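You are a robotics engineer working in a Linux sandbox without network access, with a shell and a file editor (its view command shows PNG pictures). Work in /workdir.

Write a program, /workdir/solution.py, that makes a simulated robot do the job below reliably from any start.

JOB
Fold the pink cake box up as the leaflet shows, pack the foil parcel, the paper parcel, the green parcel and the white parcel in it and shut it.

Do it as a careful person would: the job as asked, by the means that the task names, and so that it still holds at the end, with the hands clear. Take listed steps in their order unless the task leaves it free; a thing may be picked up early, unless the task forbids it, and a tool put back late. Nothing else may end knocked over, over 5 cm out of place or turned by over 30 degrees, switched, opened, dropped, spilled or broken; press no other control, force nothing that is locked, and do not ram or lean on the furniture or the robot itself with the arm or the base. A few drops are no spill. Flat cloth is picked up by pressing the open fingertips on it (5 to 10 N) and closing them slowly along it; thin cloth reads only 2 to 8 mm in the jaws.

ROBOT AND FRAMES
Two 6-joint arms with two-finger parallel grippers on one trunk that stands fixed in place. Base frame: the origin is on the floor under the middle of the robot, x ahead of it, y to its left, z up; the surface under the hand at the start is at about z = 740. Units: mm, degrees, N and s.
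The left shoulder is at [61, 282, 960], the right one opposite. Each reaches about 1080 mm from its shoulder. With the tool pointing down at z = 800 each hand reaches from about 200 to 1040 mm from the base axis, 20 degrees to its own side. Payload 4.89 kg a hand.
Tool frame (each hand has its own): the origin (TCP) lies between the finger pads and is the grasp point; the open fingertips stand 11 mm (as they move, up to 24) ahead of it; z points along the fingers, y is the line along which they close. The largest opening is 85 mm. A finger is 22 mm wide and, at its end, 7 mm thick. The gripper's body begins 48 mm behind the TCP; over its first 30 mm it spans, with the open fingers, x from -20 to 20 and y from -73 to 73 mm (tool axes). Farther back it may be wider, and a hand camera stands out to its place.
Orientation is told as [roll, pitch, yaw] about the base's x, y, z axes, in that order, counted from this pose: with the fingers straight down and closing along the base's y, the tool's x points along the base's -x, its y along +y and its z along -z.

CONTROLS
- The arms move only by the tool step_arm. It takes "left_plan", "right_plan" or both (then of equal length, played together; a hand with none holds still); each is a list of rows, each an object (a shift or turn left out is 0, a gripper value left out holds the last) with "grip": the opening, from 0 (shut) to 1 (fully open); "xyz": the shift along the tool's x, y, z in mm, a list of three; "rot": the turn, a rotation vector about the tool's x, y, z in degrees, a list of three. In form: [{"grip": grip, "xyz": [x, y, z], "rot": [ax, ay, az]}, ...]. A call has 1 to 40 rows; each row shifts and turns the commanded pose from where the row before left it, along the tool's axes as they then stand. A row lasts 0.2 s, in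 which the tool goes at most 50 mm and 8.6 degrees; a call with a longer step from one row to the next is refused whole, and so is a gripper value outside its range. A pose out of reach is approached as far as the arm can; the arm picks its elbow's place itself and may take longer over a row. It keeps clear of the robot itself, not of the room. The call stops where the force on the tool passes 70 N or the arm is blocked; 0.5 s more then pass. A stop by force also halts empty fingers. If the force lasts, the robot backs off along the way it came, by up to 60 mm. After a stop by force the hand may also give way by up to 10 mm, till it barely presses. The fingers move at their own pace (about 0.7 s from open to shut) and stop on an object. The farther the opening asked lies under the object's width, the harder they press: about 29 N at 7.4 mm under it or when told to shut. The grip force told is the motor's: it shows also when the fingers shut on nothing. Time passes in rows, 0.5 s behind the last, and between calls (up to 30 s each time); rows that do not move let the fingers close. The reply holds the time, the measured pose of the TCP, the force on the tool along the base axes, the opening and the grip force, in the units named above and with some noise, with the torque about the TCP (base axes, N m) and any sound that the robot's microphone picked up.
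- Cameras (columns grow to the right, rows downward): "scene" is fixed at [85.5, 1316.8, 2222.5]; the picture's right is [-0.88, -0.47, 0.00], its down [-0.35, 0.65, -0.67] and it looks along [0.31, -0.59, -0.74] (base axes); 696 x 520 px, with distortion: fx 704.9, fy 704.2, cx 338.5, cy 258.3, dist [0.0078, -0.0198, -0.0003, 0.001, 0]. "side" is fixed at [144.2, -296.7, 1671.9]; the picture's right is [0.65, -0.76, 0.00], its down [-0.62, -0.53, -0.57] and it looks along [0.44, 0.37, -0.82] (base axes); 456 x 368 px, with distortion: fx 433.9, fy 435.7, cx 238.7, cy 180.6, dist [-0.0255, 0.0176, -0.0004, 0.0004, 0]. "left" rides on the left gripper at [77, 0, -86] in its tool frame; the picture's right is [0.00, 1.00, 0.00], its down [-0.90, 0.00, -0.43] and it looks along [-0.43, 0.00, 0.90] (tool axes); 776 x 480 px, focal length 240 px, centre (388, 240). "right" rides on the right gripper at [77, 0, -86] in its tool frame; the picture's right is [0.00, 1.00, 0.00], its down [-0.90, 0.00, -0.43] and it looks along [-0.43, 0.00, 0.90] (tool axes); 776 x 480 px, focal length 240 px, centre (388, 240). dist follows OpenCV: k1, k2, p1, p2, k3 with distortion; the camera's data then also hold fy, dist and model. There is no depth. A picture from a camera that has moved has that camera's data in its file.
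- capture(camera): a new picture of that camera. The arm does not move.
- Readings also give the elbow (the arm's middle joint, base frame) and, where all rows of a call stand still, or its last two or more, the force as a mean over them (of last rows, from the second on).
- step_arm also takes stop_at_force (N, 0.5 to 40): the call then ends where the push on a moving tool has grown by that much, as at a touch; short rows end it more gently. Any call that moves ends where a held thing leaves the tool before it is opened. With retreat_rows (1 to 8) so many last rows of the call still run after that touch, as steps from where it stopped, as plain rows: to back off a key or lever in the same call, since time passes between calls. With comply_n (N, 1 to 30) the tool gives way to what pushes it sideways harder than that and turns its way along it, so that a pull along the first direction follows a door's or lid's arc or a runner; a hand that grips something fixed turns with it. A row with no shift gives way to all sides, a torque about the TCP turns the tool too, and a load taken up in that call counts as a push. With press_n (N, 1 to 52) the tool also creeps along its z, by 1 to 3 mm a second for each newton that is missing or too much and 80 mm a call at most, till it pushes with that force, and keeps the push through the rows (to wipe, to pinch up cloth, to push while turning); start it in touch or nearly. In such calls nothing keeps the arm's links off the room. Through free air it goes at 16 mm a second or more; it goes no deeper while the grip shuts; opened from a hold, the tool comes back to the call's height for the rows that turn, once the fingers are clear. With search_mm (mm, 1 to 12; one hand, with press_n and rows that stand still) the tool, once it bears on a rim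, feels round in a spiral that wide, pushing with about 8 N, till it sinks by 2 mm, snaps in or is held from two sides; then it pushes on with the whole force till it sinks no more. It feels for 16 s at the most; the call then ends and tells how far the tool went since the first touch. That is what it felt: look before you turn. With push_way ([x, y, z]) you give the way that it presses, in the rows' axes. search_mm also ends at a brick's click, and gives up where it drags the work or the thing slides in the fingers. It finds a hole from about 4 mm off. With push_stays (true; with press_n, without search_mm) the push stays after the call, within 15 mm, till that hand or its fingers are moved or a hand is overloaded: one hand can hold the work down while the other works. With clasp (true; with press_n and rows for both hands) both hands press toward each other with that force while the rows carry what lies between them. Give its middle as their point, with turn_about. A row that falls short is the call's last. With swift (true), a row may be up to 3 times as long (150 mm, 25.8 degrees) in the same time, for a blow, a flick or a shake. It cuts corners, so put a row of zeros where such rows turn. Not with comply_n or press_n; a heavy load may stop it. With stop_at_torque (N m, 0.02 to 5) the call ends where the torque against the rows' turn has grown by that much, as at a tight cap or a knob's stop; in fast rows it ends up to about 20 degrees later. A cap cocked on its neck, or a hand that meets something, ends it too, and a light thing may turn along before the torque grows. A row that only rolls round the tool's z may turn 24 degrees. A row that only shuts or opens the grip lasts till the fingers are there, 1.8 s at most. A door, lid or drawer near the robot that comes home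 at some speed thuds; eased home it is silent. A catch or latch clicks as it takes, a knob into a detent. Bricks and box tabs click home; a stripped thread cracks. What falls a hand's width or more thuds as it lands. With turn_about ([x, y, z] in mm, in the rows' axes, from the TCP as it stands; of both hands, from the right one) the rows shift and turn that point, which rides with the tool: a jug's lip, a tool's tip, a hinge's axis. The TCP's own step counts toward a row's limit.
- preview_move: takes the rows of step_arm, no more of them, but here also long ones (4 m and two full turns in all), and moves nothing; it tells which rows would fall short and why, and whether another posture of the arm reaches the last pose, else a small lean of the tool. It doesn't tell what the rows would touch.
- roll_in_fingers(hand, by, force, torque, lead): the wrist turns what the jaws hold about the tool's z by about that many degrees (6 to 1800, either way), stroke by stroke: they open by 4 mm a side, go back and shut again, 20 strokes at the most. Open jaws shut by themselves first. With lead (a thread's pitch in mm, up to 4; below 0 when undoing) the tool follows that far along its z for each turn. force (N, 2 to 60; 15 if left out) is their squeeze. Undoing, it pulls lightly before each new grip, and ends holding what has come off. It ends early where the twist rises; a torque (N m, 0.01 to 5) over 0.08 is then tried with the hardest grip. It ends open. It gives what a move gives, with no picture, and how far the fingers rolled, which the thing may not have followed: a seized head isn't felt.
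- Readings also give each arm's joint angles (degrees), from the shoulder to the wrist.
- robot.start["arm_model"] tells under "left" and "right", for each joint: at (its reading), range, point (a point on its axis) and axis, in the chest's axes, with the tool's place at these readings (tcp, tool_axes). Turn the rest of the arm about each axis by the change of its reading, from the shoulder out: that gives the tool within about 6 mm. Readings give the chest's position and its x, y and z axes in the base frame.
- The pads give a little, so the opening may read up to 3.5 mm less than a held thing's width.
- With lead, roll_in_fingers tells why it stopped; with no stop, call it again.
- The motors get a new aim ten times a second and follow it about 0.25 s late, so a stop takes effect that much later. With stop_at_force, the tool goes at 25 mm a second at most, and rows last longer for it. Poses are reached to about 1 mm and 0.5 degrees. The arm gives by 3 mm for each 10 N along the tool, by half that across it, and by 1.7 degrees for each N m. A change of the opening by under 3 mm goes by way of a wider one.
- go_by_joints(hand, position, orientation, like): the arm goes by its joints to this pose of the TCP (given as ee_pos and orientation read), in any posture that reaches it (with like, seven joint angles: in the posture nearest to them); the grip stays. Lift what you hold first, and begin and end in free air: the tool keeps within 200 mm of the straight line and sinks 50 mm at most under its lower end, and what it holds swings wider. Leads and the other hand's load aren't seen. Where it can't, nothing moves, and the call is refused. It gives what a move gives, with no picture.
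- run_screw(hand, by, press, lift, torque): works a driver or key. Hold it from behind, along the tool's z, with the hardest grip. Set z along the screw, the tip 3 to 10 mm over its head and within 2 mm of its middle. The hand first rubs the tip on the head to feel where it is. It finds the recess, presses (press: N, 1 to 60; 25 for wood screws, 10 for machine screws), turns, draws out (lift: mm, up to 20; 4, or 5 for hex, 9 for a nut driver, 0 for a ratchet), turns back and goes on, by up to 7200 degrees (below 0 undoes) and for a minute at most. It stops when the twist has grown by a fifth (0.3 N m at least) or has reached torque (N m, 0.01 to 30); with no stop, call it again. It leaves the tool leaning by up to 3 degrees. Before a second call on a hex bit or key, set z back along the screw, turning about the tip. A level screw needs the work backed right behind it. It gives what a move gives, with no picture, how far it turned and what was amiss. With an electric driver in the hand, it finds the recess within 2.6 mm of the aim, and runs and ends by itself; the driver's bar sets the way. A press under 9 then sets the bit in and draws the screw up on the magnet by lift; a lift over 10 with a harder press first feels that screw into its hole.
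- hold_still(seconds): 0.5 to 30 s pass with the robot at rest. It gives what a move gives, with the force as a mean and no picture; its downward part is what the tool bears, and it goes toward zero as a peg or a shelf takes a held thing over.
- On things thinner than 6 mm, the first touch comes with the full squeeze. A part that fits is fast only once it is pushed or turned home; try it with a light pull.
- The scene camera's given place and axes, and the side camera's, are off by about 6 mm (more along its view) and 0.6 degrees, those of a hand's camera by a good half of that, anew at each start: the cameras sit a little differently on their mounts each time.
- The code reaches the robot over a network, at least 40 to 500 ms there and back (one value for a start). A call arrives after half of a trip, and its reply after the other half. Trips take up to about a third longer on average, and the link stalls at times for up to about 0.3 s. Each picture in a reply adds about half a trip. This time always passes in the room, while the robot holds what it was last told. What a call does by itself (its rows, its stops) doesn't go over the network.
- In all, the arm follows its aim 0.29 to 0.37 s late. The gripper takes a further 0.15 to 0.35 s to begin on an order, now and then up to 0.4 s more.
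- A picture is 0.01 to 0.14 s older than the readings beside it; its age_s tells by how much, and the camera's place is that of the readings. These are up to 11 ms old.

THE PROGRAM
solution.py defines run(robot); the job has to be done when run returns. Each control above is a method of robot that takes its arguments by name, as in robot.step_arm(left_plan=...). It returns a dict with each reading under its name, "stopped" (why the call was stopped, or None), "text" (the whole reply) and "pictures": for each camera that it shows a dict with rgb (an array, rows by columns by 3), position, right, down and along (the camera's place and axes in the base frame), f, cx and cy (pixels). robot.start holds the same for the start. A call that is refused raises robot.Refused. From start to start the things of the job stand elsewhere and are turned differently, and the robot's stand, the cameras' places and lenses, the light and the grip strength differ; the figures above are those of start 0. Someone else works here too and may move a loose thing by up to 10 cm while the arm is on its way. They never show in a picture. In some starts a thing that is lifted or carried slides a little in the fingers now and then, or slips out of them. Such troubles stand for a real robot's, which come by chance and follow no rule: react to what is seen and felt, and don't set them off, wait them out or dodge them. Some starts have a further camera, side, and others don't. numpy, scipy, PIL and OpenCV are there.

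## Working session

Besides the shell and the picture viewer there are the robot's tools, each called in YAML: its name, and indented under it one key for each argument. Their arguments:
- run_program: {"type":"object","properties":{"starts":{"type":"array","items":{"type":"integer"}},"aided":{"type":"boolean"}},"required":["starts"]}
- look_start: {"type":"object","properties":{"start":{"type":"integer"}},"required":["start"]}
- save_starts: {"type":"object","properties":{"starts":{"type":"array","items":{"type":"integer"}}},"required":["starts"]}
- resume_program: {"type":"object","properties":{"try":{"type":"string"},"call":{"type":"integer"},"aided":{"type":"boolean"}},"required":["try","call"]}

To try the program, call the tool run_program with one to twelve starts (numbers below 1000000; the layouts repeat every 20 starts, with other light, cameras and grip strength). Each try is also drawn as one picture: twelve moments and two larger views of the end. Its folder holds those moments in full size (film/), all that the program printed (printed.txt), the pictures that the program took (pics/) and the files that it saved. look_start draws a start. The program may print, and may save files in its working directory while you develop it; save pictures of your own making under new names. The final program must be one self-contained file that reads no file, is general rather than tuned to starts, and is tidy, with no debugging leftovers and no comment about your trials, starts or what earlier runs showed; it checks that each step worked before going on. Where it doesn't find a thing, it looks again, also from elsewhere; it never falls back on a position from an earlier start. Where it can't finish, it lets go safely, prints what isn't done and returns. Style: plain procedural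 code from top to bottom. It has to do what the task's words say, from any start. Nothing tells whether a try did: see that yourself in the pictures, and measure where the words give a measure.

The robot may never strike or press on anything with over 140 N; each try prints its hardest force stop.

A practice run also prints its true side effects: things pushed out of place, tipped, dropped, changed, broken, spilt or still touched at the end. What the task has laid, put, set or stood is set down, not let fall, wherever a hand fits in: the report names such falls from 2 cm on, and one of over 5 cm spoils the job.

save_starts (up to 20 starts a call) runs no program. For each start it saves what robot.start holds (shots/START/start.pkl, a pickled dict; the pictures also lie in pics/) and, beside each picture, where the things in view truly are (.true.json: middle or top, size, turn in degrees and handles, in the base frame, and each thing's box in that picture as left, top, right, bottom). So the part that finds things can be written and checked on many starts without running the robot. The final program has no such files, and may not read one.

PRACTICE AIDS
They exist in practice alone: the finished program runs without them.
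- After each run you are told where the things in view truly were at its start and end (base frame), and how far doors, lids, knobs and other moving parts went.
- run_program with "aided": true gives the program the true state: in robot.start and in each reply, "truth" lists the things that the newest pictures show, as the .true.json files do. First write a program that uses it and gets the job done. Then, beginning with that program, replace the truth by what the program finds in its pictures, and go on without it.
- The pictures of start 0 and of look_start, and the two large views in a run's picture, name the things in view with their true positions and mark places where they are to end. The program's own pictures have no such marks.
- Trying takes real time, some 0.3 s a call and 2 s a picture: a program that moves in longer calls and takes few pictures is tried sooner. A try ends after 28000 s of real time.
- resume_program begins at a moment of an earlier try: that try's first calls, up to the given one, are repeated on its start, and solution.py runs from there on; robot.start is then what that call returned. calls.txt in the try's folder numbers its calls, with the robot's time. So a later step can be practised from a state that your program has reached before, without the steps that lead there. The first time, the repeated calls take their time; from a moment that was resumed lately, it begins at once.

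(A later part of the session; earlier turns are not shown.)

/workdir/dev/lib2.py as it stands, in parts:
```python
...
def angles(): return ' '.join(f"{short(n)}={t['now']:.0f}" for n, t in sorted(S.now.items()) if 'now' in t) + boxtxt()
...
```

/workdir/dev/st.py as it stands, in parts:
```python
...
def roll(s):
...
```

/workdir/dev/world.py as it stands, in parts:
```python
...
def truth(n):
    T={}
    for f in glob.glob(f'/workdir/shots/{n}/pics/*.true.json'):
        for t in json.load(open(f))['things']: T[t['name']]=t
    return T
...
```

run_program:
  starts: [3,8,12,13,15,17]
  aided: true

```text
start 3: the program ran to its end; ended at 33 s after 20 calls; force stops 0; side effects: none; picture: runs/039_start3/film.png
truly, at the start (base frame, mm): pink cake box middle [491.0, 273.0, 741.0], turned -84.0 degrees; foil parcel middle [670.0, -20.0, 754.0], turned 171.0 degrees; pink cake box inside top [495.0, 274.0, 742.0], turned -84.0 degrees; paper parcel middle [662.0, -82.0, 754.0], turned 170.0 degrees; green parcel middle [655.0, -143.0, 754.0], turned 169.0 degrees; white parcel middle [648.0, -205.0, 754.0], turned 168.0 degrees; pink cake box left lid wing middle [673.0, 416.0, 741.0], turned to 0.0 degrees (shut 90.0, open 0.0); pink cake box lid middle [684.0, 295.0, 741.0], turned to 0.0 degrees (shut 90.0, open 0.0); pink cake box tuck flap middle [778.0, 305.0, 741.0], turned to -0.0 degrees (shut 90.0, open 0.0); pink cake box left back ear middle [572.0, 416.0, 741.0], turned to 0.0 degrees (shut 90.0, open 0.0); pink cake box back wall middle [588.0, 284.0, 741.0], turned to -0.0 degrees (shut 90.0, open 0.0); serving tray middle [658.0, -112.0, 745.0], turned 170.0 degrees; pink cake box right lid wing middle [700.0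, 174.0, 741.0], turned to 0.0 degrees (shut 90.0, open 0.0); pink cake box left outer wall middle [475.0, 411.0, 741.0], turned to 0.0 degrees (shut 90.0, open 0.0); cake box leaflet middle [817.0, 650.0, 873.0], turned -84.0 degrees; pink cake box left wall top middle [472.0, 445.0, 741.0], turned to 0.0 degrees (shut 90.0, open 0.0)
truly, at the end (base frame, mm): pink cake box middle [491.0, 273.0, 741.0], turned -84.0 degrees; foil parcel middle [670.0, -20.0, 754.0], turned 171.0 degrees; pink cake box inside top [495.0, 274.0, 742.0], turned -84.0 degrees; paper parcel middle [662.0, -82.0, 754.0], turned 170.0 degrees; green parcel middle [655.0, -143.0, 754.0], turned 169.0 degrees; white parcel middle [648.0, -205.0, 754.0], turned 168.0 degrees; red tea towel middle [458.0, -452.0, 758.0], its own corners [[450.0, -553.0, 741.0], [399.0, -440.0, 743.0], [418.0, -353.0, 745.0], [564.0, -444.0, 741.0]], 21% lying open; pink cake box back wall middle [588.0, 284.0, 741.0], turned to -0.0 degrees (shut 90.0, open 0.0); pink cake box right back ear middle [601.0, 152.0, 741.0], turned to 0.0 degrees (shut 90.0, open 0.0); pink cake box right outer wall middle [506.0, 136.0, 741.0], turned to 0.0 degrees (shut 90.0, open 0.0); pink cake box front wall middle [394.0, 263.0, 741.0], turned to 0.0 degrees (shut 90.0, open 0.0); pink cake box lid middle [684.0, 295.0, 741.0], turned to 0.0 degrees (shut 90.0, open 0.0); pink cake box left back ear middle [572.0, 416.0, 741.0], turned to 0.0 degrees (shut 90.0, open 0.0); pink cake box right wall top middle [510.0, 102.0, 741.0], turned to 0.0 degrees (shut 90.0, open 0.0); pink cake box left outer wall middle [475.0, 411.0, 741.0], turned to 0.0 degrees (shut 90.0, open 0.0); blue dish cloth middle [690.0, -448.0, 759.0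], its own corners [[785.0, -509.0, 743.0], [738.0, -417.0, 742.0], [653.0, -357.0, 741.0], [648.0, -558.0, 742.0]], 26% lying open
truly, parts that move: pink cake box left lid wing turns from 90 (shut) to 0 (open) degrees: 0 at the start, 0 to 0 on the way, 0 at the end; pink cake box lid turns from 90 (shut) to 0 (open) degrees: 0 at the start, 0 to 0 on the way, 0 at the end; pink cake box tuck flap turns from 90 (shut) to 0 (open) degrees: -0 at the start, -0 to -0 on the way, -0 at the end; pink cake box left back ear turns from 90 (shut) to 0 (open) degrees: 0 at the start, 0 to 0 on the way, 0 at the end; pink cake box back wall turns from 90 (shut) to 0 (open) degrees: -0 at the start, -0 to -0 on the way, -0 at the end; pink cake box right lid wing turns from 90 (shut) to 0 (open) degrees: 0 at the start, 0 to 0 on the way, 0 at the end; pink cake box left outer wall turns from 90 (shut) to 0 (open) degrees: 0 at the start, 0 to 0 on the way, 0 at the end; pink cake box left wall top turns from 90 (shut) to 0 (open) degrees: 0 at the start, 0 to 0 on the way, 0 at the end

start 8: the program ran to its end; ended at 33 s after 20 calls; force stops 0; side effects: none; picture: runs/039_start8/film.png
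truly, at the start (base frame, mm): pink cake box middle [494.0, 174.0, 741.0], turned -88.0 degrees; foil parcel middle [523.0, -333.0, 754.0], turned -21.0 degrees; pink cake box inside top [498.0, 174.0, 742.0], turned -88.0 degrees; paper parcel middle [543.0, -274.0, 754.0], turned -22.0 degrees; green parcel middle [564.0, -215.0, 754.0], turned -23.0 degrees; white parcel middle [584.0, -157.0, 754.0], turned -24.0 degrees; serving tray middle [554.0, -245.0, 745.0], turned -22.0 degrees; pink cake box back wall middle [592.0, 177.0, 741.0], turned to -0.0 degrees (shut 90.0, open 0.0); pink cake box lid middle [689.0, 181.0, 741.0], turned to 0.0 degrees (shut 90.0, open 0.0); pink cake box right back ear middle [595.0, 44.0, 741.0], turned to 0.0 degrees (shut 90.0, open 0.0); pink cake box right lid wing middle [696.0, 59.0, 741.0], turned to 0.0 degrees (shut 90.0, open 0.0); pink cake box right outer wall middle [499.0, 36.0, 741.0], turned to 0.0 degrees (shut 90.0, open 0.0); pink cake box left back ear middle [586.0, 310.0, 741.0], turned to 0.0 degrees (shut 90.0, open 0.0); pink cake box left lid wing middle [687.0, 303.0, 741.0], turned to 0.0 degrees (shut 90.0, open 0.0); pink cake box tuck flap middle [783.0, 184.0, 741.0], turned to -0.0 degrees (shut 90.0, open 0.0); blue dish cloth middle [640.0, -548.0, 759.0], its own corners [[735.0, -609.0, 743.0], [688.0, -517.0, 742.0], [603.0, -457.0, 741.0], [598.0, -658.0, 742.0]], 26% lying open
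truly, at the end (base frame, mm): pink cake box middle [494.0, 174.0, 741.0], turned -88.0 degrees; foil parcel middle [523.0, -333.0, 754.0], turned -21.0 degrees; pink cake box inside top [498.0, 174.0, 742.0], turned -88.0 degrees; paper parcel middle [543.0, -274.0, 754.0], turned -22.0 degrees; green parcel middle [564.0, -215.0, 754.0], turned -23.0 degrees; white parcel middle [584.0, -157.0, 754.0], turned -24.0 degrees; pink cake box left back ear middle [586.0, 310.0, 741.0], turned to 0.0 degrees (shut 90.0, open 0.0); pink cake box left outer wall middle [489.0, 312.0, 741.0], turned to 0.0 degrees (shut 90.0, open 0.0); pink cake box back wall middle [592.0, 177.0, 741.0], turned to -0.0 degrees (shut 90.0, open 0.0); red tea towel middle [408.0, -552.0, 758.0], its own corners [[400.0, -653.0, 741.0], [349.0, -540.0, 743.0], [368.0, -453.0, 745.0], [514.0, -544.0, 741.0]], 21% lying open; pink cake box left wall top middle [488.0, 346.0, 741.0], turned to 0.0 degrees (shut 90.0, open 0.0); pink cake box left inner wall middle [486.0, 380.0, 741.0], turned to 0.0 degrees (shut 90.0, open 0.0); pink cake box left lid wing middle [687.0, 303.0, 741.0], turned to 0.0 degrees (shut 90.0, open 0.0); pink cake box left front ear middle [393.0, 303.0, 741.0], turned to -0.0 degrees (shut 90.0, open 0.0); pink cake box lid middle [689.0, 181.0, 741.0], turned to 0.0 degrees (shut 90.0, open 0.0); pink cake box front wall middle [396.0, 170.0, 741.0], turned to 0.0 degrees (shut 90.0, open 0.0)
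truly, parts that move: pink cake box back wall turns from 90 (shut) to 0 (open) degrees: -0 at the start, -0 to -0 on the way, -0 at the end; pink cake box lid turns from 90 (shut) to 0 (open) degrees: 0 at the start, 0 to 0 on the way, 0 at the end; pink cake box right back ear turns from 90 (shut) to 0 (open) degrees: 0 at the start, 0 to 0 on the way, 0 at the end; pink cake box right lid wing turns from 90 (shut) to 0 (open) degrees: 0 at the start, 0 to 0 on the way, 0 at the end; pink cake box right outer wall turns from 90 (shut) to 0 (open) degrees: 0 at the start, 0 to 0 on the way, 0 at the end; pink cake box left back ear turns from 90 (shut) to 0 (open) degrees: 0 at the start, 0 to 0 on the way, 0 at the end; pink cake box left lid wing turns from 90 (shut) to 0 (open) degrees: 0 at the start, 0 to 0 on the way, 0 at the end; pink cake box tuck flap turns from 90 (shut) to 0 (open) degrees: -0 at the start, -0 to -0 on the way, -0 at the end

start 12: the program ran to its end; ended at 31 s after 20 calls; force stops 0; side effects: none; picture: runs/039_start12/film.png
truly, at the start (base frame, mm): pink cake box middle [512.0, 260.0, 741.0], turned -121.0 degrees; foil parcel middle [760.0, -190.0, 754.0], turned 54.0 degrees; pink cake box inside top [515.0, 258.0, 742.0], turned -121.0 degrees; paper parcel middle [708.0, -155.0, 754.0], turned 53.0 degrees; green parcel middle [657.0, -120.0, 754.0], turned 52.0 degrees; white parcel middle [606.0, -85.0, 754.0], turned 51.0 degrees; pink cake box left outer wall middle [582.0, 379.0, 741.0], turned to 0.0 degrees (shut 90.0, open 0.0); pink cake box left wall top middle [600.0, 408.0, 741.0], turned to 0.0 degrees (shut 90.0, open 0.0); pink cake box left front ear middle [497.0, 424.0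, 741.0], turned to -0.0 degrees (shut 90.0, open 0.0); pink cake box left back ear middle [663.0, 325.0, 741.0], turned to 0.0 degrees (shut 90.0, open 0.0); pink cake box left inner wall middle [617.0, 437.0, 741.0], turned to 0.0 degrees (shut 90.0, open 0.0); pink cake box front wall middle [428.0, 310.0, 741.0], turned to 0.0 degrees (shut 90.0, open 0.0); pink cake box back wall middle [596.0, 210.0, 741.0], turned to -0.0 degrees (shut 90.0, open 0.0); pink cake box left lid wing middle [743.0, 264.0, 741.0], turned to 0.0 degrees (shut 90.0, open 0.0); pink cake box lid middle [679.0, 161.0, 741.0], turned to 0.0 degrees (shut 90.0, open 0.0); pink cake box right outer wall middle [441.0, 141.0, 741.0], turned to 0.0 degrees (shut 90.0, open 0.0)
truly, at the end (base frame, mm): pink cake box middle [512.0, 260.0, 741.0], turned -121.0 degrees; foil parcel middle [760.0, -190.0, 754.0], turned 54.0 degrees; pink cake box inside top [515.0, 258.0, 742.0], turned -121.0 degrees; paper parcel middle [708.0, -155.0, 754.0], turned 53.0 degrees; green parcel middle [657.0, -120.0, 754.0], turned 52.0 degrees; white parcel middle [606.0, -85.0, 754.0], turned 51.0 degrees; red tea towel middle [458.0, -452.0, 758.0], its own corners [[450.0, -553.0, 741.0], [399.0, -440.0, 743.0], [418.0, -353.0, 745.0], [564.0, -444.0, 741.0]], 21% lying open; pink cake box back wall middle [596.0, 210.0, 741.0], turned to -0.0 degrees (shut 90.0, open 0.0); pink cake box front wall middle [428.0, 310.0, 741.0], turned to 0.0 degrees (shut 90.0, open 0.0); pink cake box left outer wall middle [582.0, 379.0, 741.0], turned to 0.0 degrees (shut 90.0, open 0.0); pink cake box left back ear middle [663.0, 325.0, 741.0], turned to 0.0 degrees (shut 90.0, open 0.0); pink cake box right outer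 wall middle [441.0, 141.0, 741.0], turned to 0.0 degrees (shut 90.0, open 0.0); pink cake box left wall top middle [600.0, 408.0, 741.0], turned to 0.0 degrees (shut 90.0, open 0.0); pink cake box right back ear middle [527.0, 96.0, 741.0], turned to 0.0 degrees (shut 90.0, open 0.0); pink cake box left front ear middle [497.0, 424.0, 741.0], turned to -0.0 degrees (shut 90.0, open 0.0); pink cake box lid middle [679.0, 161.0, 741.0], turned to 0.0 degrees (shut 90.0, open 0.0)
truly, parts that move: pink cake box left outer wall turns from 90 (shut) to 0 (open) degrees: 0 at the start, 0 to 0 on the way, 0 at the end; pink cake box left wall top turns from 90 (shut) to 0 (open) degrees: 0 at the start, 0 to 0 on the way, 0 at the end; pink cake box left front ear turns from 90 (shut) to 0 (open) degrees: -0 at the start, -0 to -0 on the way, -0 at the end; pink cake box left back ear turns from 90 (shut) to 0 (open) degrees: 0 at the start, 0 to 0 on the way, 0 at the end; pink cake box left inner wall turns from 90 (shut) to 0 (open) degrees: 0 at the start, 0 to 0 on the way, 0 at the end; pink cake box front wall turns from 90 (shut) to 0 (open) degrees: 0 at the start, 0 to 0 on the way, 0 at the end; pink cake box back wall turns from 90 (shut) to 0 (open) degrees: -0 at the start, -0 to -0 on the way, -0 at the end; pink cake box left lid wing turns from 90 (shut) to 0 (open) degrees: 0 at the start, 0 to 0 on the way, 0 at the end

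start 13: the program ran to its end; ended at 39 s after 20 calls; force stops 0; side effects: none; picture: runs/039_start13/film.png
truly, at the start (base frame, mm): pink cake box middle [422.0, 107.0, 741.0], turned -124.0 degrees; foil parcel middle [492.0, -184.0, 756.0], turned -96.0 degrees; pink cake box inside top [426.0, 105.0, 742.0], turned -124.0 degrees; paper parcel middle [554.0, -188.0, 756.0], turned -97.0 degrees; green parcel middle [616.0, -193.0, 755.0], turned -98.0 degrees; white parcel middle [678.0, -197.0, 755.0], turned -99.0 degrees; serving tray middle [585.0, -191.0, 747.0], turned -97.0 degrees; pink cake box left back ear middle [577.0, 163.0, 741.0], turned to -0.0 degrees (shut 90.0, open 0.0); pink cake box back wall middle [503.0, 52.0, 741.0], turned to 0.0 degrees (shut 90.0, open 0.0); blue dish cloth middle [590.0, -547.0, 759.0], its own corners [[685.0, -608.0, 743.0], [638.0, -516.0, 742.0], [553.0, -456.0, 741.0], [549.0, -658.0, 742.0]], 26% lying open; pink cake box left outer wall middle [500.0, 221.0, 741.0], turned to -0.0 degrees (shut 90.0, open 0.0); pink cake box left lid wing middle [654.0, 97.0, 741.0], turned to -0.0 degrees (shut 90.0, open 0.0); pink cake box left wall top middle [519.0, 250.0, 741.0], turned to 0.0 degrees (shut 90.0, open 0.0); pink cake box lid middle [583.0, -2.0, 741.0], turned to -0.1 degrees (shut 90.0, open 0.0); pink cake box left inner wall middle [538.0, 278.0, 741.0], turned to 0.0 degrees (shut 90.0, open 0.0); pink cake box left front ear middle [417.0, 272.0, 741.0], turned to -0.0 degrees (shut 90.0, open 0.0)
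truly, at the end (base frame, mm): pink cake box middle [422.0, 107.0, 741.0], turned -124.0 degrees; foil parcel middle [492.0, -184.0, 756.0], turned -96.0 degrees; pink cake box inside top [426.0, 105.0, 742.0], turned -124.0 degrees; paper parcel middle [554.0, -188.0, 756.0], turned -97.0 degrees; green parcel middle [616.0, -193.0, 755.0], turned -98.0 degrees; white parcel middle [678.0, -197.0, 755.0], turned -99.0 degrees; pink cake box left inner wall middle [538.0, 278.0, 741.0], turned to 0.0 degrees (shut 90.0, open 0.0); pink cake box left wall top middle [519.0, 250.0, 741.0], turned to 0.0 degrees (shut 90.0, open 0.0); pink cake box left outer wall middle [500.0, 221.0, 741.0], turned to -0.0 degrees (shut 90.0, open 0.0); pink cake box left back ear middle [577.0, 163.0, 741.0], turned to -0.0 degrees (shut 90.0, open 0.0); pink cake box left front ear middle [417.0, 272.0, 741.0], turned to -0.0 degrees (shut 90.0, open 0.0); blue dish cloth middle [590.0, -547.0, 759.0], its own corners [[685.0, -608.0, 743.0], [638.0, -516.0, 742.0], [553.0, -456.0, 741.0], [549.0, -658.0, 742.0]], 26% lying open; red tea towel middle [358.0, -552.0, 758.0], its own corners [[350.0, -653.0, 741.0], [299.0, -539.0, 743.0], [318.0, -453.0, 745.0], [464.0, -544.0, 741.0]], 21% lying open; pink cake box left lid wing middle [654.0, 97.0, 741.0], turned to -0.0 degrees (shut 90.0, open 0.0); pink cake box back wall middle [503.0, 52.0, 741.0], turned to 0.0 degrees (shut 90.0, open 0.0); pink cake box front wall middle [341.0, 162.0, 741.0], turned to -0.0 degrees (shut 90.0, open 0.0)
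truly, parts that move: pink cake box left back ear turns from 90 (shut) to 0 (open) degrees: -0 at the start, -0 to -0 on the way, -0 at the end; pink cake box back wall turns from 90 (shut) to 0 (open) degrees: 0 at the start, 0 to 0 on the way, 0 at the end; pink cake box left outer wall turns from 90 (shut) to 0 (open) degrees: -0 at the start, -0 to -0 on the way, -0 at the end; pink cake box left lid wing turns from 90 (shut) to 0 (open) degrees: -0 at the start, -0 to -0 on the way, -0 at the end; pink cake box left wall top turns from 90 (shut) to 0 (open) degrees: 0 at the start, 0 to 0 on the way, 0 at the end; pink cake box lid turns from 90 (shut) to 0 (open) degrees: -0.1 at the start, -0.1 to -0.1 on the way, -0.1 at the end; pink cake box left inner wall turns from 90 (shut) to 0 (open) degrees: 0 at the start, 0 to 0 on the way, 0 at the end; pink cake box left front ear turns from 90 (shut) to 0 (open) degrees: -0 at the start, -0 to -0 on the way, -0 at the end

start 15: the program ran to its end; ended at 38 s after 20 calls; force stops 0; side effects: none; picture: runs/039_start15/film.png
truly, at the start (base frame, mm): pink cake box middle [450.0, 220.0, 741.0], turned -111.0 degrees; foil parcel middle [384.0, -255.0, 754.0], turned -13.0 degrees; pink cake box inside top [453.0, 219.0, 742.0], turned -111.0 degrees; paper parcel middle [396.0, -195.0, 754.0], turned -14.0 degrees; green parcel middle [407.0, -134.0, 754.0], turned -15.0 degrees; white parcel middle [419.0, -73.0, 754.0], turned -16.0 degrees; pink cake box lid middle [632.0, 151.0, 741.0], turned to 0.0 degrees (shut 90.0, open 0.0); pink cake box back wall middle [541.0, 185.0, 741.0], turned to -0.0 degrees (shut 90.0, open 0.0); pink cake box left lid wing middle [677.0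, 264.0, 741.0], turned to 0.0 degrees (shut 90.0, open 0.0); pink cake box left back ear middle [587.0, 310.0, 741.0], turned to 0.0 degrees (shut 90.0, open 0.0); pink cake box tuck flap middle [719.0, 117.0, 741.0], turned to -0.0 degrees (shut 90.0, open 0.0); pink cake box left outer wall middle [499.0, 349.0, 741.0], turned to 0.0 degrees (shut 90.0, open 0.0); pink cake box right lid wing middle [590.0, 36.0, 741.0], turned to 0.0 degrees (shut 90.0, open 0.0); pink cake box right back ear middle [492.0, 61.0, 741.0], turned to 0.0 degrees (shut 90.0, open 0.0); pink cake box left wall top middle [511.0, 381.0, 741.0], turned to 0.0 degrees (shut 90.0, open 0.0); pink cake box left inner wall middle [523.0, 413.0, 741.0], turned to 0.0 degrees (shut 90.0, open 0.0)
truly, at the end (base frame, mm): pink cake box middle [450.0, 220.0, 741.0], turned -111.0 degrees; foil parcel middle [384.0, -255.0, 754.0], turned -13.0 degrees; pink cake box inside top [453.0, 219.0, 742.0], turned -111.0 degrees; paper parcel middle [396.0, -195.0, 754.0], turned -14.0 degrees; green parcel middle [407.0, -134.0, 754.0], turned -15.0 degrees; white parcel middle [419.0, -73.0, 754.0], turned -16.0 degrees; blue dish cloth middle [590.0, -448.0, 759.0], its own corners [[685.0, -509.0, 743.0], [638.0, -417.0, 742.0], [553.0, -357.0, 741.0], [548.0, -558.0, 742.0]], 26% lying open; pink cake box left back ear middle [587.0, 310.0, 741.0], turned to 0.0 degrees (shut 90.0, open 0.0); pink cake box back wall middle [541.0, 185.0, 741.0], turned to -0.0 degrees (shut 90.0, open 0.0); red tea towel middle [358.0, -452.0, 758.0], its own corners [[350.0, -553.0, 741.0], [299.0, -440.0, 743.0], [318.0, -353.0, 745.0], [464.0, -444.0, 741.0]], 21% lying open; pink cake box left outer wall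 middle [499.0, 349.0, 741.0], turned to 0.0 degrees (shut 90.0, open 0.0); pink cake box left wall top middle [511.0, 381.0, 741.0], turned to 0.0 degrees (shut 90.0, open 0.0); pink cake box left lid wing middle [677.0, 264.0, 741.0], turned to 0.0 degrees (shut 90.0, open 0.0); pink cake box lid middle [632.0, 151.0, 741.0], turned to 0.0 degrees (shut 90.0, open 0.0); pink cake box left inner wall middle [523.0, 413.0, 741.0], turned to 0.0 degrees (shut 90.0, open 0.0); pink cake box left front ear middle [407.0, 379.0, 741.0], turned to -0.0 degrees (shut 90.0, open 0.0)
truly, parts that move: pink cake box lid turns from 90 (shut) to 0 (open) degrees: 0 at the start, 0 to 0 on the way, 0 at the end; pink cake box back wall turns from 90 (shut) to 0 (open) degrees: -0 at the start, -0 to -0 on the way, -0 at the end; pink cake box left lid wing turns from 90 (shut) to 0 (open) degrees: 0 at the start, 0 to 0 on the way, 0 at the end; pink cake box left back ear turns from 90 (shut) to 0 (open) degrees: 0 at the start, 0 to 0 on the way, 0 at the end; pink cake box tuck flap turns from 90 (shut) to 0 (open) degrees: -0 at the start, -0 to -0 on the way, -0 at the end; pink cake box left outer wall turns from 90 (shut) to 0 (open) degrees: 0 at the start, 0 to 0 on the way, 0 at the end; pink cake box right lid wing turns from 90 (shut) to 0 (open) degrees: 0 at the start, 0 to 0 on the way, 0 at the end; pink cake box right back ear turns from 90 (shut) to 0 (open) degrees: 0 at the start, 0 to 0 on the way, 0 at the end

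start 17: the program ran to its end; ended at 36 s after 20 calls; force stops 0; side effects: none; picture: runs/039_start17/film.png
truly, at the start (base frame, mm): pink cake box middle [409.0, 170.0, 741.0], turned -107.0 degrees; foil parcel middle [410.0, -280.0, 754.0], turned -52.0 degrees; pink cake box inside top [413.0, 169.0, 742.0], turned -107.0 degrees; paper parcel middle [458.0, -241.0, 754.0], turned -53.0 degrees; green parcel middle [506.0, -201.0, 754.0], turned -54.0 degrees; white parcel middle [554.0, -162.0, 754.0], turned -55.0 degrees; blue dish cloth middle [640.0, -597.0, 759.0], its own corners [[735.0, -658.0, 743.0], [688.0, -566.0, 742.0], [603.0, -506.0, 741.0], [599.0, -708.0, 742.0]], 26% lying open; pink cake box lid middle [596.0, 115.0, 741.0], turned to 0.0 degrees (shut 90.0, open 0.0); pink cake box back wall middle [503.0, 142.0, 741.0], turned to -0.0 degrees (shut 90.0, open 0.0); serving tray middle [482.0, -221.0, 745.0], turned -53.0 degrees; pink cake box right lid wing middle [563.0, -3.0, 741.0], turned to 0.0 degrees (shut 90.0, open 0.0); pink cake box right back ear middle [463.0, 15.0, 741.0], turned to 0.0 degrees (shut 90.0, open 0.0); pink cake box tuck flap middle [686.0, 88.0, 741.0], turned to -0.0 degrees (shut 90.0, open 0.0); pink cake box left lid wing middle [632.0, 231.0, 741.0], turned to 0.0 degrees (shut 90.0, open 0.0); pink cake box left back ear middle [539.0, 270.0, 741.0], turned to 0.0 degrees (shut 90.0, open 0.0); red tea towel middle [408.0, -602.0, 758.0], its own corners [[400.0, -703.0, 741.0], [349.0, -589.0, 743.0], [368.0, -503.0, 745.0], [514.0, -594.0, 741.0]], 21% lying open
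truly, at the end (base frame, mm): pink cake box middle [409.0, 170.0, 741.0], turned -107.0 degrees; foil parcel middle [410.0, -280.0, 754.0], turned -52.0 degrees; pink cake box inside top [413.0, 169.0, 742.0], turned -107.0 degrees; paper parcel middle [458.0, -241.0, 754.0], turned -53.0 degrees; green parcel middle [506.0, -201.0, 754.0], turned -54.0 degrees; white parcel middle [554.0, -162.0, 754.0], turned -55.0 degrees; pink cake box left back ear middle [539.0, 270.0, 741.0], turned to 0.0 degrees (shut 90.0, open 0.0); pink cake box left lid wing middle [632.0, 231.0, 741.0], turned to 0.0 degrees (shut 90.0, open 0.0); pink cake box left outer wall middle [448.0, 302.0, 741.0], turned to 0.0 degrees (shut 90.0, open 0.0); pink cake box left wall top middle [458.0, 335.0, 741.0], turned to 0.0 degrees (shut 90.0, open 0.0); pink cake box back wall middle [503.0, 142.0, 741.0], turned to -0.0 degrees (shut 90.0, open 0.0); pink cake box left inner wall middle [467.0, 368.0, 741.0], turned to 0.0 degrees (shut 90.0, open 0.0); pink cake box lid middle [596.0, 115.0, 741.0], turned to 0.0 degrees (shut 90.0, open 0.0); red tea towel middle [408.0, -602.0, 758.0], its own corners [[400.0, -703.0, 741.0], [349.0, -589.0, 743.0], [368.0, -503.0, 745.0], [514.0, -594.0, 741.0]], 21% lying open; pink cake box left front ear middle [354.0, 325.0, 741.0], turned to -0.0 degrees (shut 90.0, open 0.0); serving tray middle [482.0, -221.0, 745.0], turned -53.0 degrees
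truly, parts that move: pink cake box lid turns from 90 (shut) to 0 (open) degrees: 0 at the start, 0 to 0 on the way, 0 at the end; pink cake box back wall turns from 90 (shut) to 0 (open) degrees: -0 at the start, -0 to -0 on the way, -0 at the end; pink cake box right lid wing turns from 90 (shut) to 0 (open) degrees: 0 at the start, 0 to 0 on the way, 0 at the end; pink cake box right back ear turns from 90 (shut) to 0 (open) degrees: 0 at the start, 0 to 0 on the way, 0 at the end; pink cake box tuck flap turns from 90 (shut) to 0 (open) degrees: -0 at the start, -0 to -0 on the way, -0 at the end; pink cake box left lid wing turns from 90 (shut) to 0 (open) degrees: 0 at the start, 0 to 0 on the way, 0 at the end; pink cake box left back ear turns from 90 (shut) to 0 (open) degrees: 0 at the start, 0 to 0 on the way, 0 at the end; pink cake box right outer wall turns from 90 (shut) to 0 (open) degrees: 0 at the start, 0 to 0 on the way, 0 at the end
```

```bash
cd /workdir; ls runs | tail -6; ls runs/*start12/pics | tail -20; cat > dev/sheet.py <<'EOF'
import cv2,numpy as np,sys,glob
def sheet(files,cols,w,out='/workdir/pics/t.png'):
    I=[cv2.imread(f) if isinstance(f,str) else f for f in files]; h=int(w*I[0].shape[0]/I[0].shape[1]); I=[cv2.resize(i,(w,h),interpolation=cv2.INTER_AREA) for i in I]
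    while len(I)%cols: I.append(I[0]*0)
    cv2.imwrite(out,np.vstack([np.hstack(I[k:k+cols]) for k in range(0,len(I),cols)]))
if __name__=='__main__': sheet(sys.argv[3:],int(sys.argv[1]),int(sys.argv[2]))
EOF
python3 dev/sheet.py 3 600 $(ls runs/04?_start12/pics/*right.png runs/04?_start12/pics/*left.png | grep -v /000) $(ls runs/04?_start17/pics/*right.png | grep -v /000|head -3)
```

```text
039_start12
039_start13
039_start15
039_start17
039_start3
039_start8
000_right.json
000_right.png
000_scene.json
000_scene.png
000_side.json
000_side.png
003_right.json
003_right.png
007_right.json
007_right.png
011_right.json
011_right.png
015_right.json
015_right.png
017_scene.json
017_scene.png
020_left.json
020_left.png
024_left.json
024_left.pngls: cannot access 'runs/04?_start12/pics/*right.png': No such file or directory
ls: cannot access 'runs/04?_start12/pics/*left.png': No such file or directory
ls: cannot access 'runs/04?_start17/pics/*right.png': No such file or directory
Traceback (most recent call last):
  File "/workdir/dev/sheet.py", line 6, in <module>
    if __name__=='__main__': sheet(sys.argv[3:],int(sys.argv[1]),int(sys.argv[2]))
                             ~~~~~^^^^^^^^^^^^^^^^^^^^^^^^^^^^^^^^^^^^^^^^^^^^^^^^
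  File "/workdir/dev/sheet.py", line 3, in sheet
    I=[cv2.imread(f) if isinstance(f,str) else f for f in files]; h=int(w*I[0].shape[0]/I[0].shape[1]); I=[cv2.resize(i,(w,h),interpolation=cv2.INTER_AREA) for i in I]
                                                                          ~^^^
IndexError: list index out of range
```

View /workdir/pics/t.png

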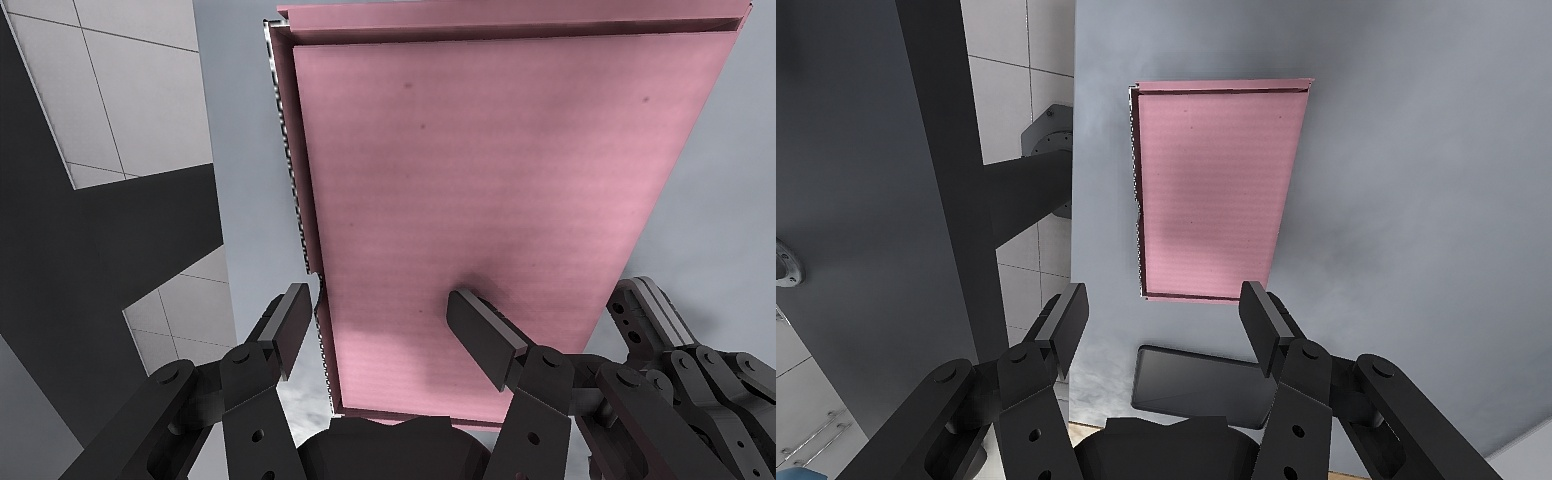

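```bash
cd /workdir; python3 dev/sheet.py 3 600 $(ls runs/039_start12/pics/*right.png runs/039_start12/pics/*left.png | grep -v /000) $(ls runs/039_start17/pics/*right.png | grep -v /000|head -3); cat runs/039_start12/pics/003_right.json | tr -d ' \n' | cut -c1-600
```

```text
{"position":[434.3,-20.4,1255.1],"right":[-0.0008,1.0,-0.0008],"down":[0.9019,0.0011,0.432],"along":[0.432,-0.0004,-0.9019],"f":240.5,"cx":388.0,"cy":240.0,"age_s":0.034}
```

View /workdir/pics/t.png

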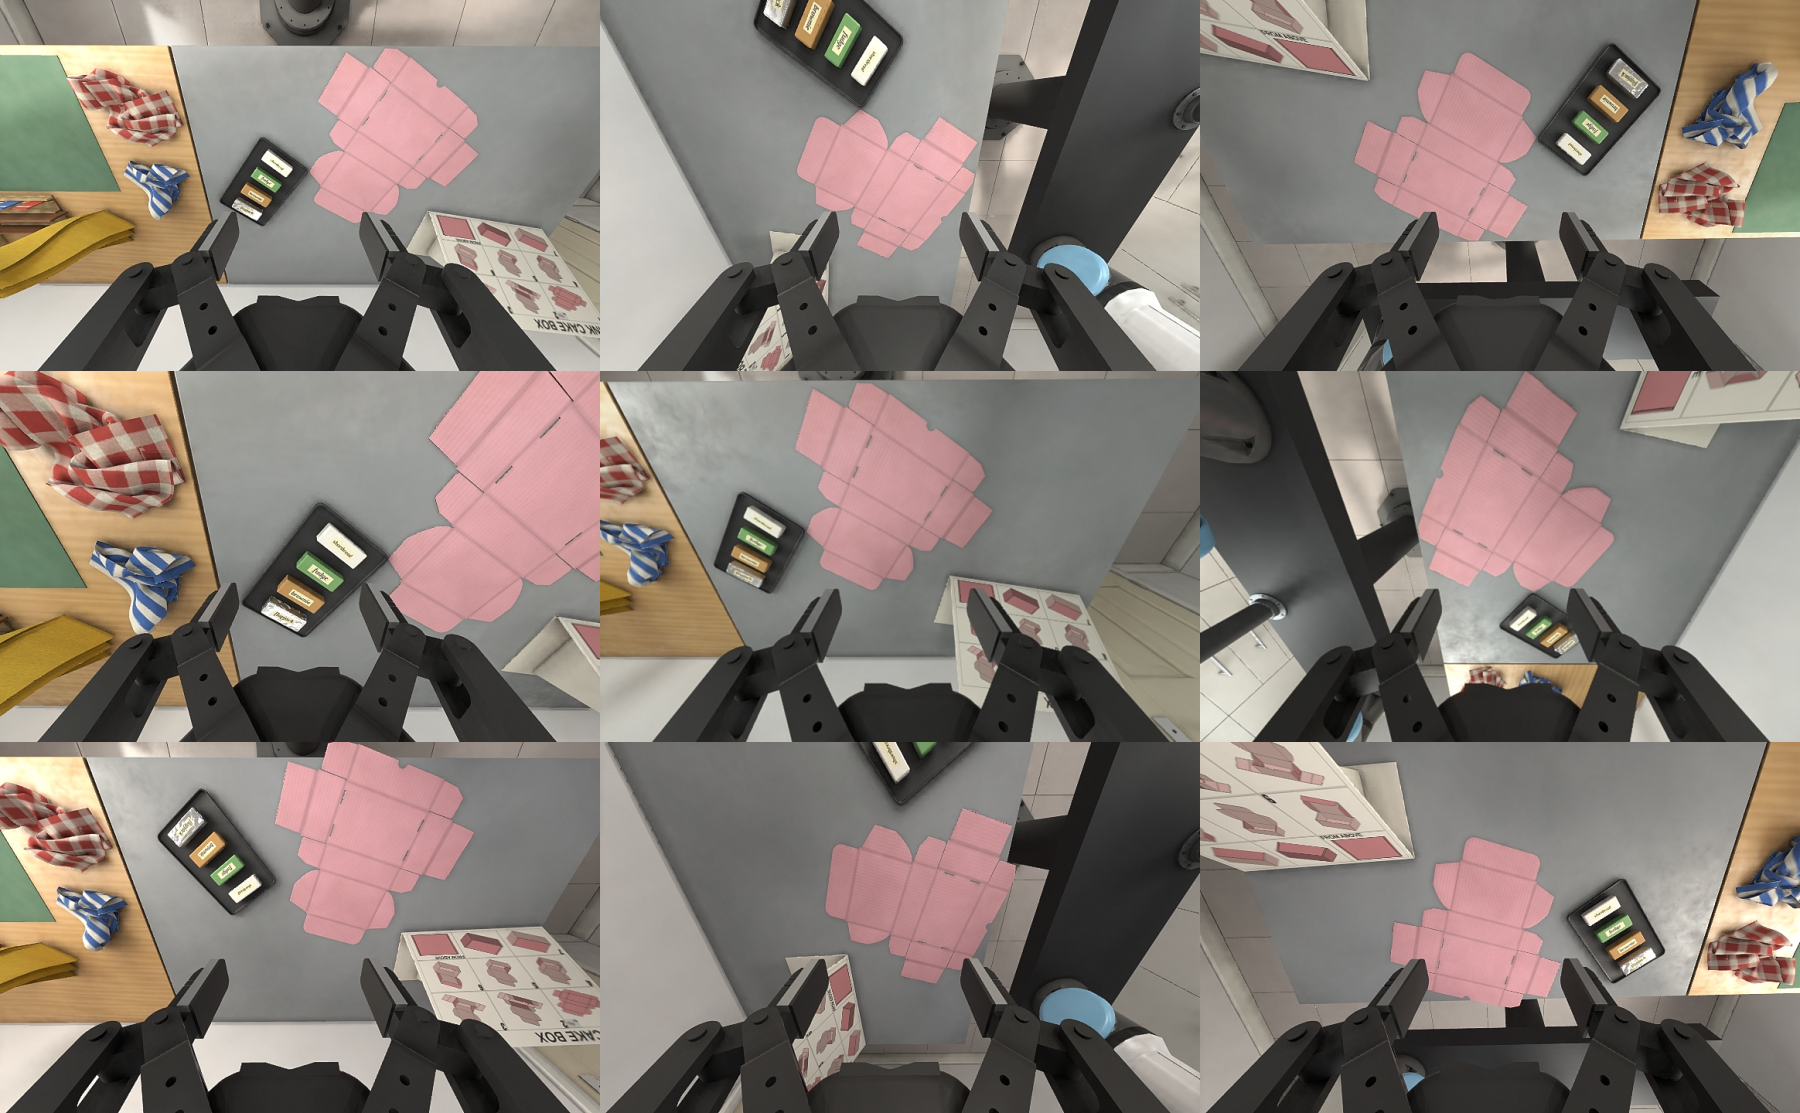

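```bash
cd /workdir; mkdir -p src; cat > src/a_base.py <<'EOF'
"""Folds the pink cake box, packs the four parcels and shuts it.

Box frame: the origin lies on the table under the middle of the box's floor, u points
toward the lid, v to the left of that and z up. A side is +1 (left) or -1 (right).
"""
from types import SimpleNamespace

import cv2
import numpy as np
from scipy.ndimage import map_coordinates
from scipy.optimize import least_squares
from scipy.spatial import cKDTree
from scipy.spatial.transform import Rotation

TABLE = 740.0
UP = np.array([0.0, 0.0, 1.0])
DOWNWARD = np.diag([-1.0, 1.0, -1.0])
HAND = {1: 'left', -1: 'right'}

S = SimpleNamespace()


class Trouble(Exception):
    """A step went wrong, and may be tried again."""


class GiveUp(Exception):
    """The job cannot be finished."""


# ---------------------------------------------------------------- geometry

def vec(*parts):
    return np.array(parts, float)


def sin(degrees):
    return np.sin(np.radians(degrees))


def cos(degrees):
    return np.cos(np.radians(degrees))


def unit(v):
    return v / np.linalg.norm(v)


def turn(axis, degrees):
    x, y, z = unit(vec(*axis))
    k = np.array([[0, -z, y], [z, 0, -x], [-y, x, 0]])
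    return np.eye(3) + sin(degrees) * k + (1 - cos(degrees)) * k @ k


def wrap(angle, period=360):
    return (angle + period / 2) % period - period / 2


def on_table(place, points):
    """Base-frame points from those in the frame of a thing that lies at (x, y, angle)."""
    return np.asarray(points, float) @ turn(UP, place[2]).T + vec(place[0], place[1], TABLE)


def in_frame(place, points):
    return (np.asarray(points, float) - vec(place[0], place[1], TABLE)) @ turn(UP, place[2])


# ---------------------------------------------------------------- the card

def cut_blank():
    """The panels as they lie flat: name -> (parent, point on the crease, outward way, outline)."""
    def mirrored(half):
        return half + [(u, -v) for u, v in reversed(half)]

    panels = {
        'floor': (None, None, None, mirrored([(-66, 105.8), (66, 105.8)])),
        'front wall': ('floor', (-66, 0), (-1, 0), mirrored([(-118, 0.1), (-121, 8), (-129, 11), (-129, 103.5), (-66, 103.5)])),
        'back wall': ('floor', (66, 0), (1, 0), mirrored([(66, 103.5), (130, 103.5)])),
        'lid': ('back wall', (130, 0), (1, 0), mirrored([(130, 97.5), (259.6, 97.5)])),
        'flap': ('lid', (259.6, 0), (1, 0), mirrored([(259.6, 94), (301, 94), (310, 91.6), (316.6, 85), (319, 76)])),
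    }
    ear = [(67.5, 103.5), (128, 103.5), (128, 140), (112, 165.5), (67.5, 165.5)]
    wing = [(133, 97.5), (134, 107.5), (139, 118), (147, 127.5), (168, 142.5), (188, 155), (237, 155), (257, 97.5)]
    for s, side in HAND.items():
        for name, parent, crease, outline in (
                ('front ear', 'front wall', 103.5, [(-u, v) for u, v in ear]),
                ('back ear', 'back wall', 103.5, ear),
                ('outer wall', 'floor', 105.8, [(-66, 105.8), (66, 105.8), (66, 169.7), (-66, 169.7)]),
                ('wall top', side + ' outer wall', 169.7, [(-64, 169.7), (64, 169.7), (64, 174.6), (-64, 174.6)]),
                ('inner wall', side + ' wall top', 174.6, [(-62, 174.6), (62, 174.6), (60, 237.5), (-60, 237.5)]),
                ('wing', 'lid', 97.5, wing)):
            panels[f'{side} {name}'] = (parent, (0, s * crease), (0, s), [(u, s * v) for u, v in outline])
    return panels


PANELS = cut_blank()
OUTLINES = {name: np.array([(u, v, 0.9) for u, v in panel[3]]) for name, panel in PANELS.items()}


def folded(folds, points=OUTLINES):
    """Where the panels' points come to lie, in the box frame, with the creases at these angles."""
    frames = {'floor': (np.eye(3), np.zeros(3))}
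    for name, (parent, crease, outward, _) in PANELS.items():
        if parent:
            axes, shift = frames[parent]
            bend = turn((outward[1], -outward[0], 0), folds.get(name, 0))
            pivot = vec(*crease, 0.9)
            frames[name] = (axes @ bend, shift + axes @ (pivot - bend @ pivot))
    return {name: p @ frames[name][0].T + frames[name][1] for name, p in points.items()}


def along_outline(corners, step):
    """Points along a closed outline."""
    points = []
    for a, b in zip(corners, np.roll(corners, -1, axis=0)):
        count = max(1, int(np.linalg.norm(b - a) / step))
        points += [a + (b - a) * (k + 0.5) / count for k in range(count)]
    return np.array(points)


RIMS = {name: along_outline(outline, 5) for name, outline in OUTLINES.items()}
EOF
cat > src/c_see.py <<'EOF'


# ---------------------------------------------------------------- pictures

def make_view(hand, picture):
    """A hand camera's picture, with the maps that the fits below work on."""
    rgb = cv2.GaussianBlur(picture['rgb'].astype(np.float32), (0, 0), 0.7) + 8
    red, green, blue = rgb.transpose(2, 0, 1)
    tint = (red - green) / (red + green) - 0.7 * np.maximum((green - blue) / (green + blue), -0.03)
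    light = rgb.max(axis=2)
    pink = cv2.morphologyEx((tint > 0.095).astype(np.uint8), cv2.MORPH_CLOSE, np.ones((3, 3), np.uint8))
    level = np.percentile(light[:280], 60)

    dark = ((light < 0.62 * level) & (pink == 0)).astype(np.uint8)
    dark[:250] = 0
    _, blobs = cv2.connectedComponents(dark)
    hidden = np.isin(blobs, blobs[-1][dark[-1] > 0]).astype(np.uint8)
    hidden = cv2.dilate(hidden, np.ones((9, 9), np.uint8))
    hidden[:3] = hidden[-3:] = hidden[:, :3] = hidden[:, -3:] = 1

    depth = cv2.distanceTransform(1 - pink, cv2.DIST_L2, 5) - cv2.distanceTransform(pink, cv2.DIST_L2, 5) + pink - 0.5
    return SimpleNamespace(
        hand=hand, rgb=rgb, pink=pink, hidden=hidden, depth=cv2.GaussianBlur(depth, (0, 0), 0.8),
        votes=(2.0 * pink - 1).astype(np.float32) * (1 - hidden),
        position=vec(*picture['position']), axes=np.array([picture[k] for k in ('right', 'down', 'along')], float).T,
        f=picture['f'], centre=vec(picture['cx'], picture['cy']))


def camera_of(view, mount=None):
    """The camera's place and axes, with the error of its mount taken out."""
    mount = S.mount[view.hand] if mount is None else mount
    return view.position + view.axes @ mount[:3], view.axes @ Rotation.from_rotvec(mount[3:], degrees=True).as_matrix()


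def to_pixels(view, points, mount=None):
    position, axes = camera_of(view, mount)
    p = (points - position) @ axes
    return p[..., :2] / np.maximum(p[..., 2:], 10) * view.f + view.centre


def to_plane(view, pixels, z):
    position, axes = camera_of(view)
    rays = np.c_[(pixels - view.centre) / view.f, np.ones(len(pixels))] @ axes.T
    return position + rays * ((z - position[2]) / np.minimum(rays[:, 2], -0.05))[:, None]


def sample(image, pixels, outside=0.0):
    return map_coordinates(image, pixels.T[::-1], order=1, cval=outside, output=float)


def draw_box(view, place, folds):
    mask = np.zeros(view.pink.shape, np.uint8)
    for outline in folded(folds).values():
        cv2.fillPoly(mask, [np.round(to_pixels(view, on_table(place, outline)) * 8).astype(np.int32)], 1, shift=3)
    return mask


def pink_covered(views, place, folds):
    """Pink pixels less others under the box, as it would show."""
    return sum(cv2.sumElems(view.votes * draw_box(view, place, folds))[0] for view in views)


def skyline(view, place, folds):
    """For each panel, the points of its rim that lie on the box's visible outline."""
    inner = cv2.erode(draw_box(view, place, folds), np.ones((5, 5), np.uint8))
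    points = {}
    for name, rim in folded(folds, RIMS).items():
        pixels = to_pixels(view, on_table(place, rim))
        points[name] = RIMS[name][(sample(inner, pixels) < 0.2) & (sample(view.hidden, pixels, 1) < 0.1)]
    return points


def fit_outline(views, place, folds, loose=(), mounts=()):
    """Draws the box's outline onto the pictures. The creases and camera mounts named may give too.

    Returns the place, the folds, the mounts and the share of the outline that was found."""
    def unpack(x):
        bent = dict(folds, **dict(zip(loose, x[3:])))
        moved = dict(S.mount, **dict(zip(mounts, x[3 + len(loose):].reshape(-1, 6))))
        return x[:3], bent, moved

    def misses(x):
        at, bent, moved = unpack(x)
        gaps = []
        for view, points in zip(views, skylines):
            rim = on_table(at, np.vstack(list(folded(bent, points).values())))
            gaps.append(sample(view.depth, to_pixels(view, rim, moved[view.hand]), 30))
        return np.concatenate(gaps)

    def cost(x):
        gaps = misses(x)
        return np.r_[np.sign(gaps) * reach * np.sqrt(np.log1p((gaps / reach) ** 2)), (x - first) / spread]

    first = x = np.concatenate([place, [folds.get(name, 0) for name in loose]] + [S.mount[hand] for hand in mounts])
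    spread = np.array([50, 50, 20] + [4] * len(loose) + [1.5, 1.5, 1.5, 0.15, 0.15, 0.15] * len(mounts))
    for reach in (6, 2.5, 1):
        skylines = [skyline(view, *unpack(x)[:2]) for view in views]
        x = x + least_squares(lambda d: cost(x + d), np.zeros(len(x)), diff_step=None, max_nfev=15).x
    gaps = misses(x)
    return (*unpack(x), np.sum(abs(gaps) < 2) / max(len(gaps), 60))


def search_box(view, folds):
    """The best place for the box over the greatest pink patch on the table, or None."""
    count, blobs, stats, middles = cv2.connectedComponentsWithStats(cv2.morphologyEx(view.pink, cv2.MORPH_OPEN, np.ones((7, 7), np.uint8)))
    best = (0, None)
    for blob in np.argsort(-stats[1:, cv2.CC_STAT_AREA])[:2] + 1:
        middle = to_plane(view, np.argwhere(blobs == blob)[::7, ::-1], TABLE).mean(axis=0)
        for angle in range(-180, 180, 10):
            place = vec(*middle[:2], angle)
            for _ in range(2):
                shown = np.argwhere(draw_box(view, place, folds)[::3, ::3] > view.hidden[::3, ::3]) * 3
                if len(shown):
                    place[:2] += (middle - to_plane(view, shown[:, ::-1], TABLE).mean(axis=0))[:2]
            best = max(best, (pink_covered([view], place, folds), place), key=lambda found: found[0])
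    return best[1]
EOF
cat > dev/off.py <<'EOF'
import sys,glob,json,time; sys.path.insert(0,'/workdir/dev')
for f in ('a_base','c_see'): exec(open(f'/workdir/src/{f}.py').read())
np.set_printoptions(precision=2,suppress=True,linewidth=170)
from sheet import sheet
S.mount={'left':np.zeros(6),'right':np.zeros(6)}
def load(p):
    d=json.load(open(p[:-4]+'.json')); d['rgb']=cv2.imread(p)[...,::-1]; return make_view(p[:-4].split('_')[-1],d)
def views(run): return [load(p) for p in sorted(glob.glob(f'/workdir/runs/{run}/pics/*.png')) if '/000' not in p and ('left' in p or 'right' in p)]
def overlay(v,place,folds,k=1):
    im=cv2.resize((v.rgb[...,::-1]-8).clip(0,255).astype(np.uint8),None,fx=k,fy=k,interpolation=cv2.INTER_CUBIC)
    for o in folded(folds).values(): cv2.polylines(im,[np.round(((to_pixels(v,on_table(place,o))+.5)*k-.5)*8).astype(np.int32)],True,(0,255,0),1,cv2.LINE_AA,3)
    return im
PIV={'front wall':(-66,0),'back wall':(66,0),'left outer wall':(0,105.8),'right outer wall':(0,-105.8),'left wall top':(0,169.7),'right wall top':(0,-169.7),'tuck flap':(259.6,0),'lid':(130,0),'left inner wall':(0,174.6),'right inner wall':(0,-174.6)}
def true_flat(T):
    P=[(PIV[n],T[n]['pivot'][:2]) for n in PIV if n in T]; A,B=(np.array([complex(*p[i]) for p in P]) for i in(0,1))
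    z=np.sum((B-B.mean())*np.conj(A-A.mean())); z/=abs(z); c=B.mean()-z*A.mean(); return vec(c.real,c.imag,np.degrees(np.angle(z)))
EOF
cat > /tmp/t1.py <<'EOF'
exec(open('/workdir/dev/off.py').read())
for n in (3,8,12,13,15,17):
    S.mount={'left':np.zeros(6),'right':np.zeros(6)}
    V=views(f'039_start{n}'); tr=true_flat(json.load(open(f'/workdir/runs/039_start{n}/truth.json'))); t=time.time()
    p=search_box(V[0],{}); t1=time.time()-t
    p1,_,_,q1=fit_outline(V[:1],p,{})
    p2,_,S.mount,q2=fit_outline([V[i] for i in(0,1,2,4,5)],p1,{},mounts=('left','right'))
    print(n,p-tr,p1-tr,round(q1,2),'|',p2-tr,round(q2,2),S.mount['right'],round(t1,1),round(time.time()-t,1))
    print('    ',[tuple((fit_outline([v],p2,{})[0]-tr).round(1).tolist()) for v in V])
    if n==12:
        g=np.mgrid[-150:340:.5,-260:260:.5].transpose(1,2,0); P=on_table(p2,np.dstack([g,np.ones(g.shape[:2])])); v=V[4]
        px=to_pixels(v,P).astype(np.float32); im=cv2.remap(v.rgb[...,::-1]-8,px,None,cv2.INTER_CUBIC).clip(0,255).astype(np.uint8)
        for o in OUTLINES.values(): cv2.polylines(im,[np.round((o[:,1::-1]+[260,150])*16).astype(np.int32)],True,(0,255,0),1,cv2.LINE_AA,3)
        cv2.imwrite('/workdir/pics/t.png',im)
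EOF
python3 /tmp/t1.py
```

```text
3 [-0.69 -8.12  3.67] [-0.52 -3.14 -0.22] 0.96 | [-0.45  0.26 -0.07] 0.92 [ 2.87  1.37 -0.29  0.03  0.04 -0.13] 0.3 1.0
     [(-0.3, 0.1, -0.1), (-0.5, 0.1, -0.0), (-0.4, 0.1, -0.0), (0.1, -0.4, 0.1), (-0.3, 0.6, -0.1), (-0.6, 0.5, -0.1)]
8 [-0.12  4.6  -2.12] [-1.13  2.    0.2 ] 0.95 | [-0.79 -0.12  0.08] 0.94 [ 0.6   0.48 -0.27  0.05 -0.29 -0.01] 0.3 1.1
     [(-0.9, -0.4, 0.1), (-0.9, 0.1, 0.1), (-0.7, -0.2, 0.1), (-0.5, -1.1, 0.0), (-0.7, -0.1, 0.1), (-0.8, -0.0, 0.1)]
12 [ 0.7  -6.31  0.66] [ 3.45 -3.94 -0.17] 0.61 | [0.96 0.07 0.05] 0.92 [  1.57   1.23 -11.08  -0.26  -0.06  -0.17] 0.3 1.3
     [(0.9, 0.2, 0.1), (1.1, 0.1, 0.1), (1.0, 0.2, -0.0), (0.4, 0.8, 0.2), (0.8, -0.0, 0.1), (1.1, -0.0, 0.0)]
13 [-9.84  2.09  4.28] [-2.81  1.76  0.08] 0.76 | [-1.16  0.93 -0.04] 0.75 [ 0.63 -0.1  -0.09 -0.14 -0.21  0.03] 0.3 1.2
     [(-1.3, 0.5, -0.0), (-1.3, 1.0, -0.0), (-1.1, 0.9, -0.1), (0.2, 0.5, -0.2), (-1.0, 0.7, 0.0), (-1.1, 1.2, -0.1)]
15 [-1.29 -1.25  0.9 ] [-0.53 -0.34  0.24] 0.84 | [ 0.02  0.22 -0.  ] 0.91 [ 2.41 -1.12  4.19  0.09 -0.11  0.12] 0.3 1.2
     [(0.1, 0.0, -0.0), (-0.1, 0.1, 0.0), (-0.0, 0.1, -0.0), (0.5, -1.0, 0.3), (0.2, 0.2, 0.1), (-0.1, 0.5, -0.0)]
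17 [-2.4  -2.51 -3.46] [-2.11 -5.86  0.26] 0.9 | [0.24 0.36 0.05] 0.89 [4.24 0.69 3.94 0.07 0.14 0.28] 0.3 1.3
     [(0.2, 0.2, 0.0), (0.1, 0.3, 0.1), (0.2, 0.5, -0.0), (0.3, -0.9, 0.3), (0.5, 0.3, 0.1), (0.2, 0.6, 0.0)]
```

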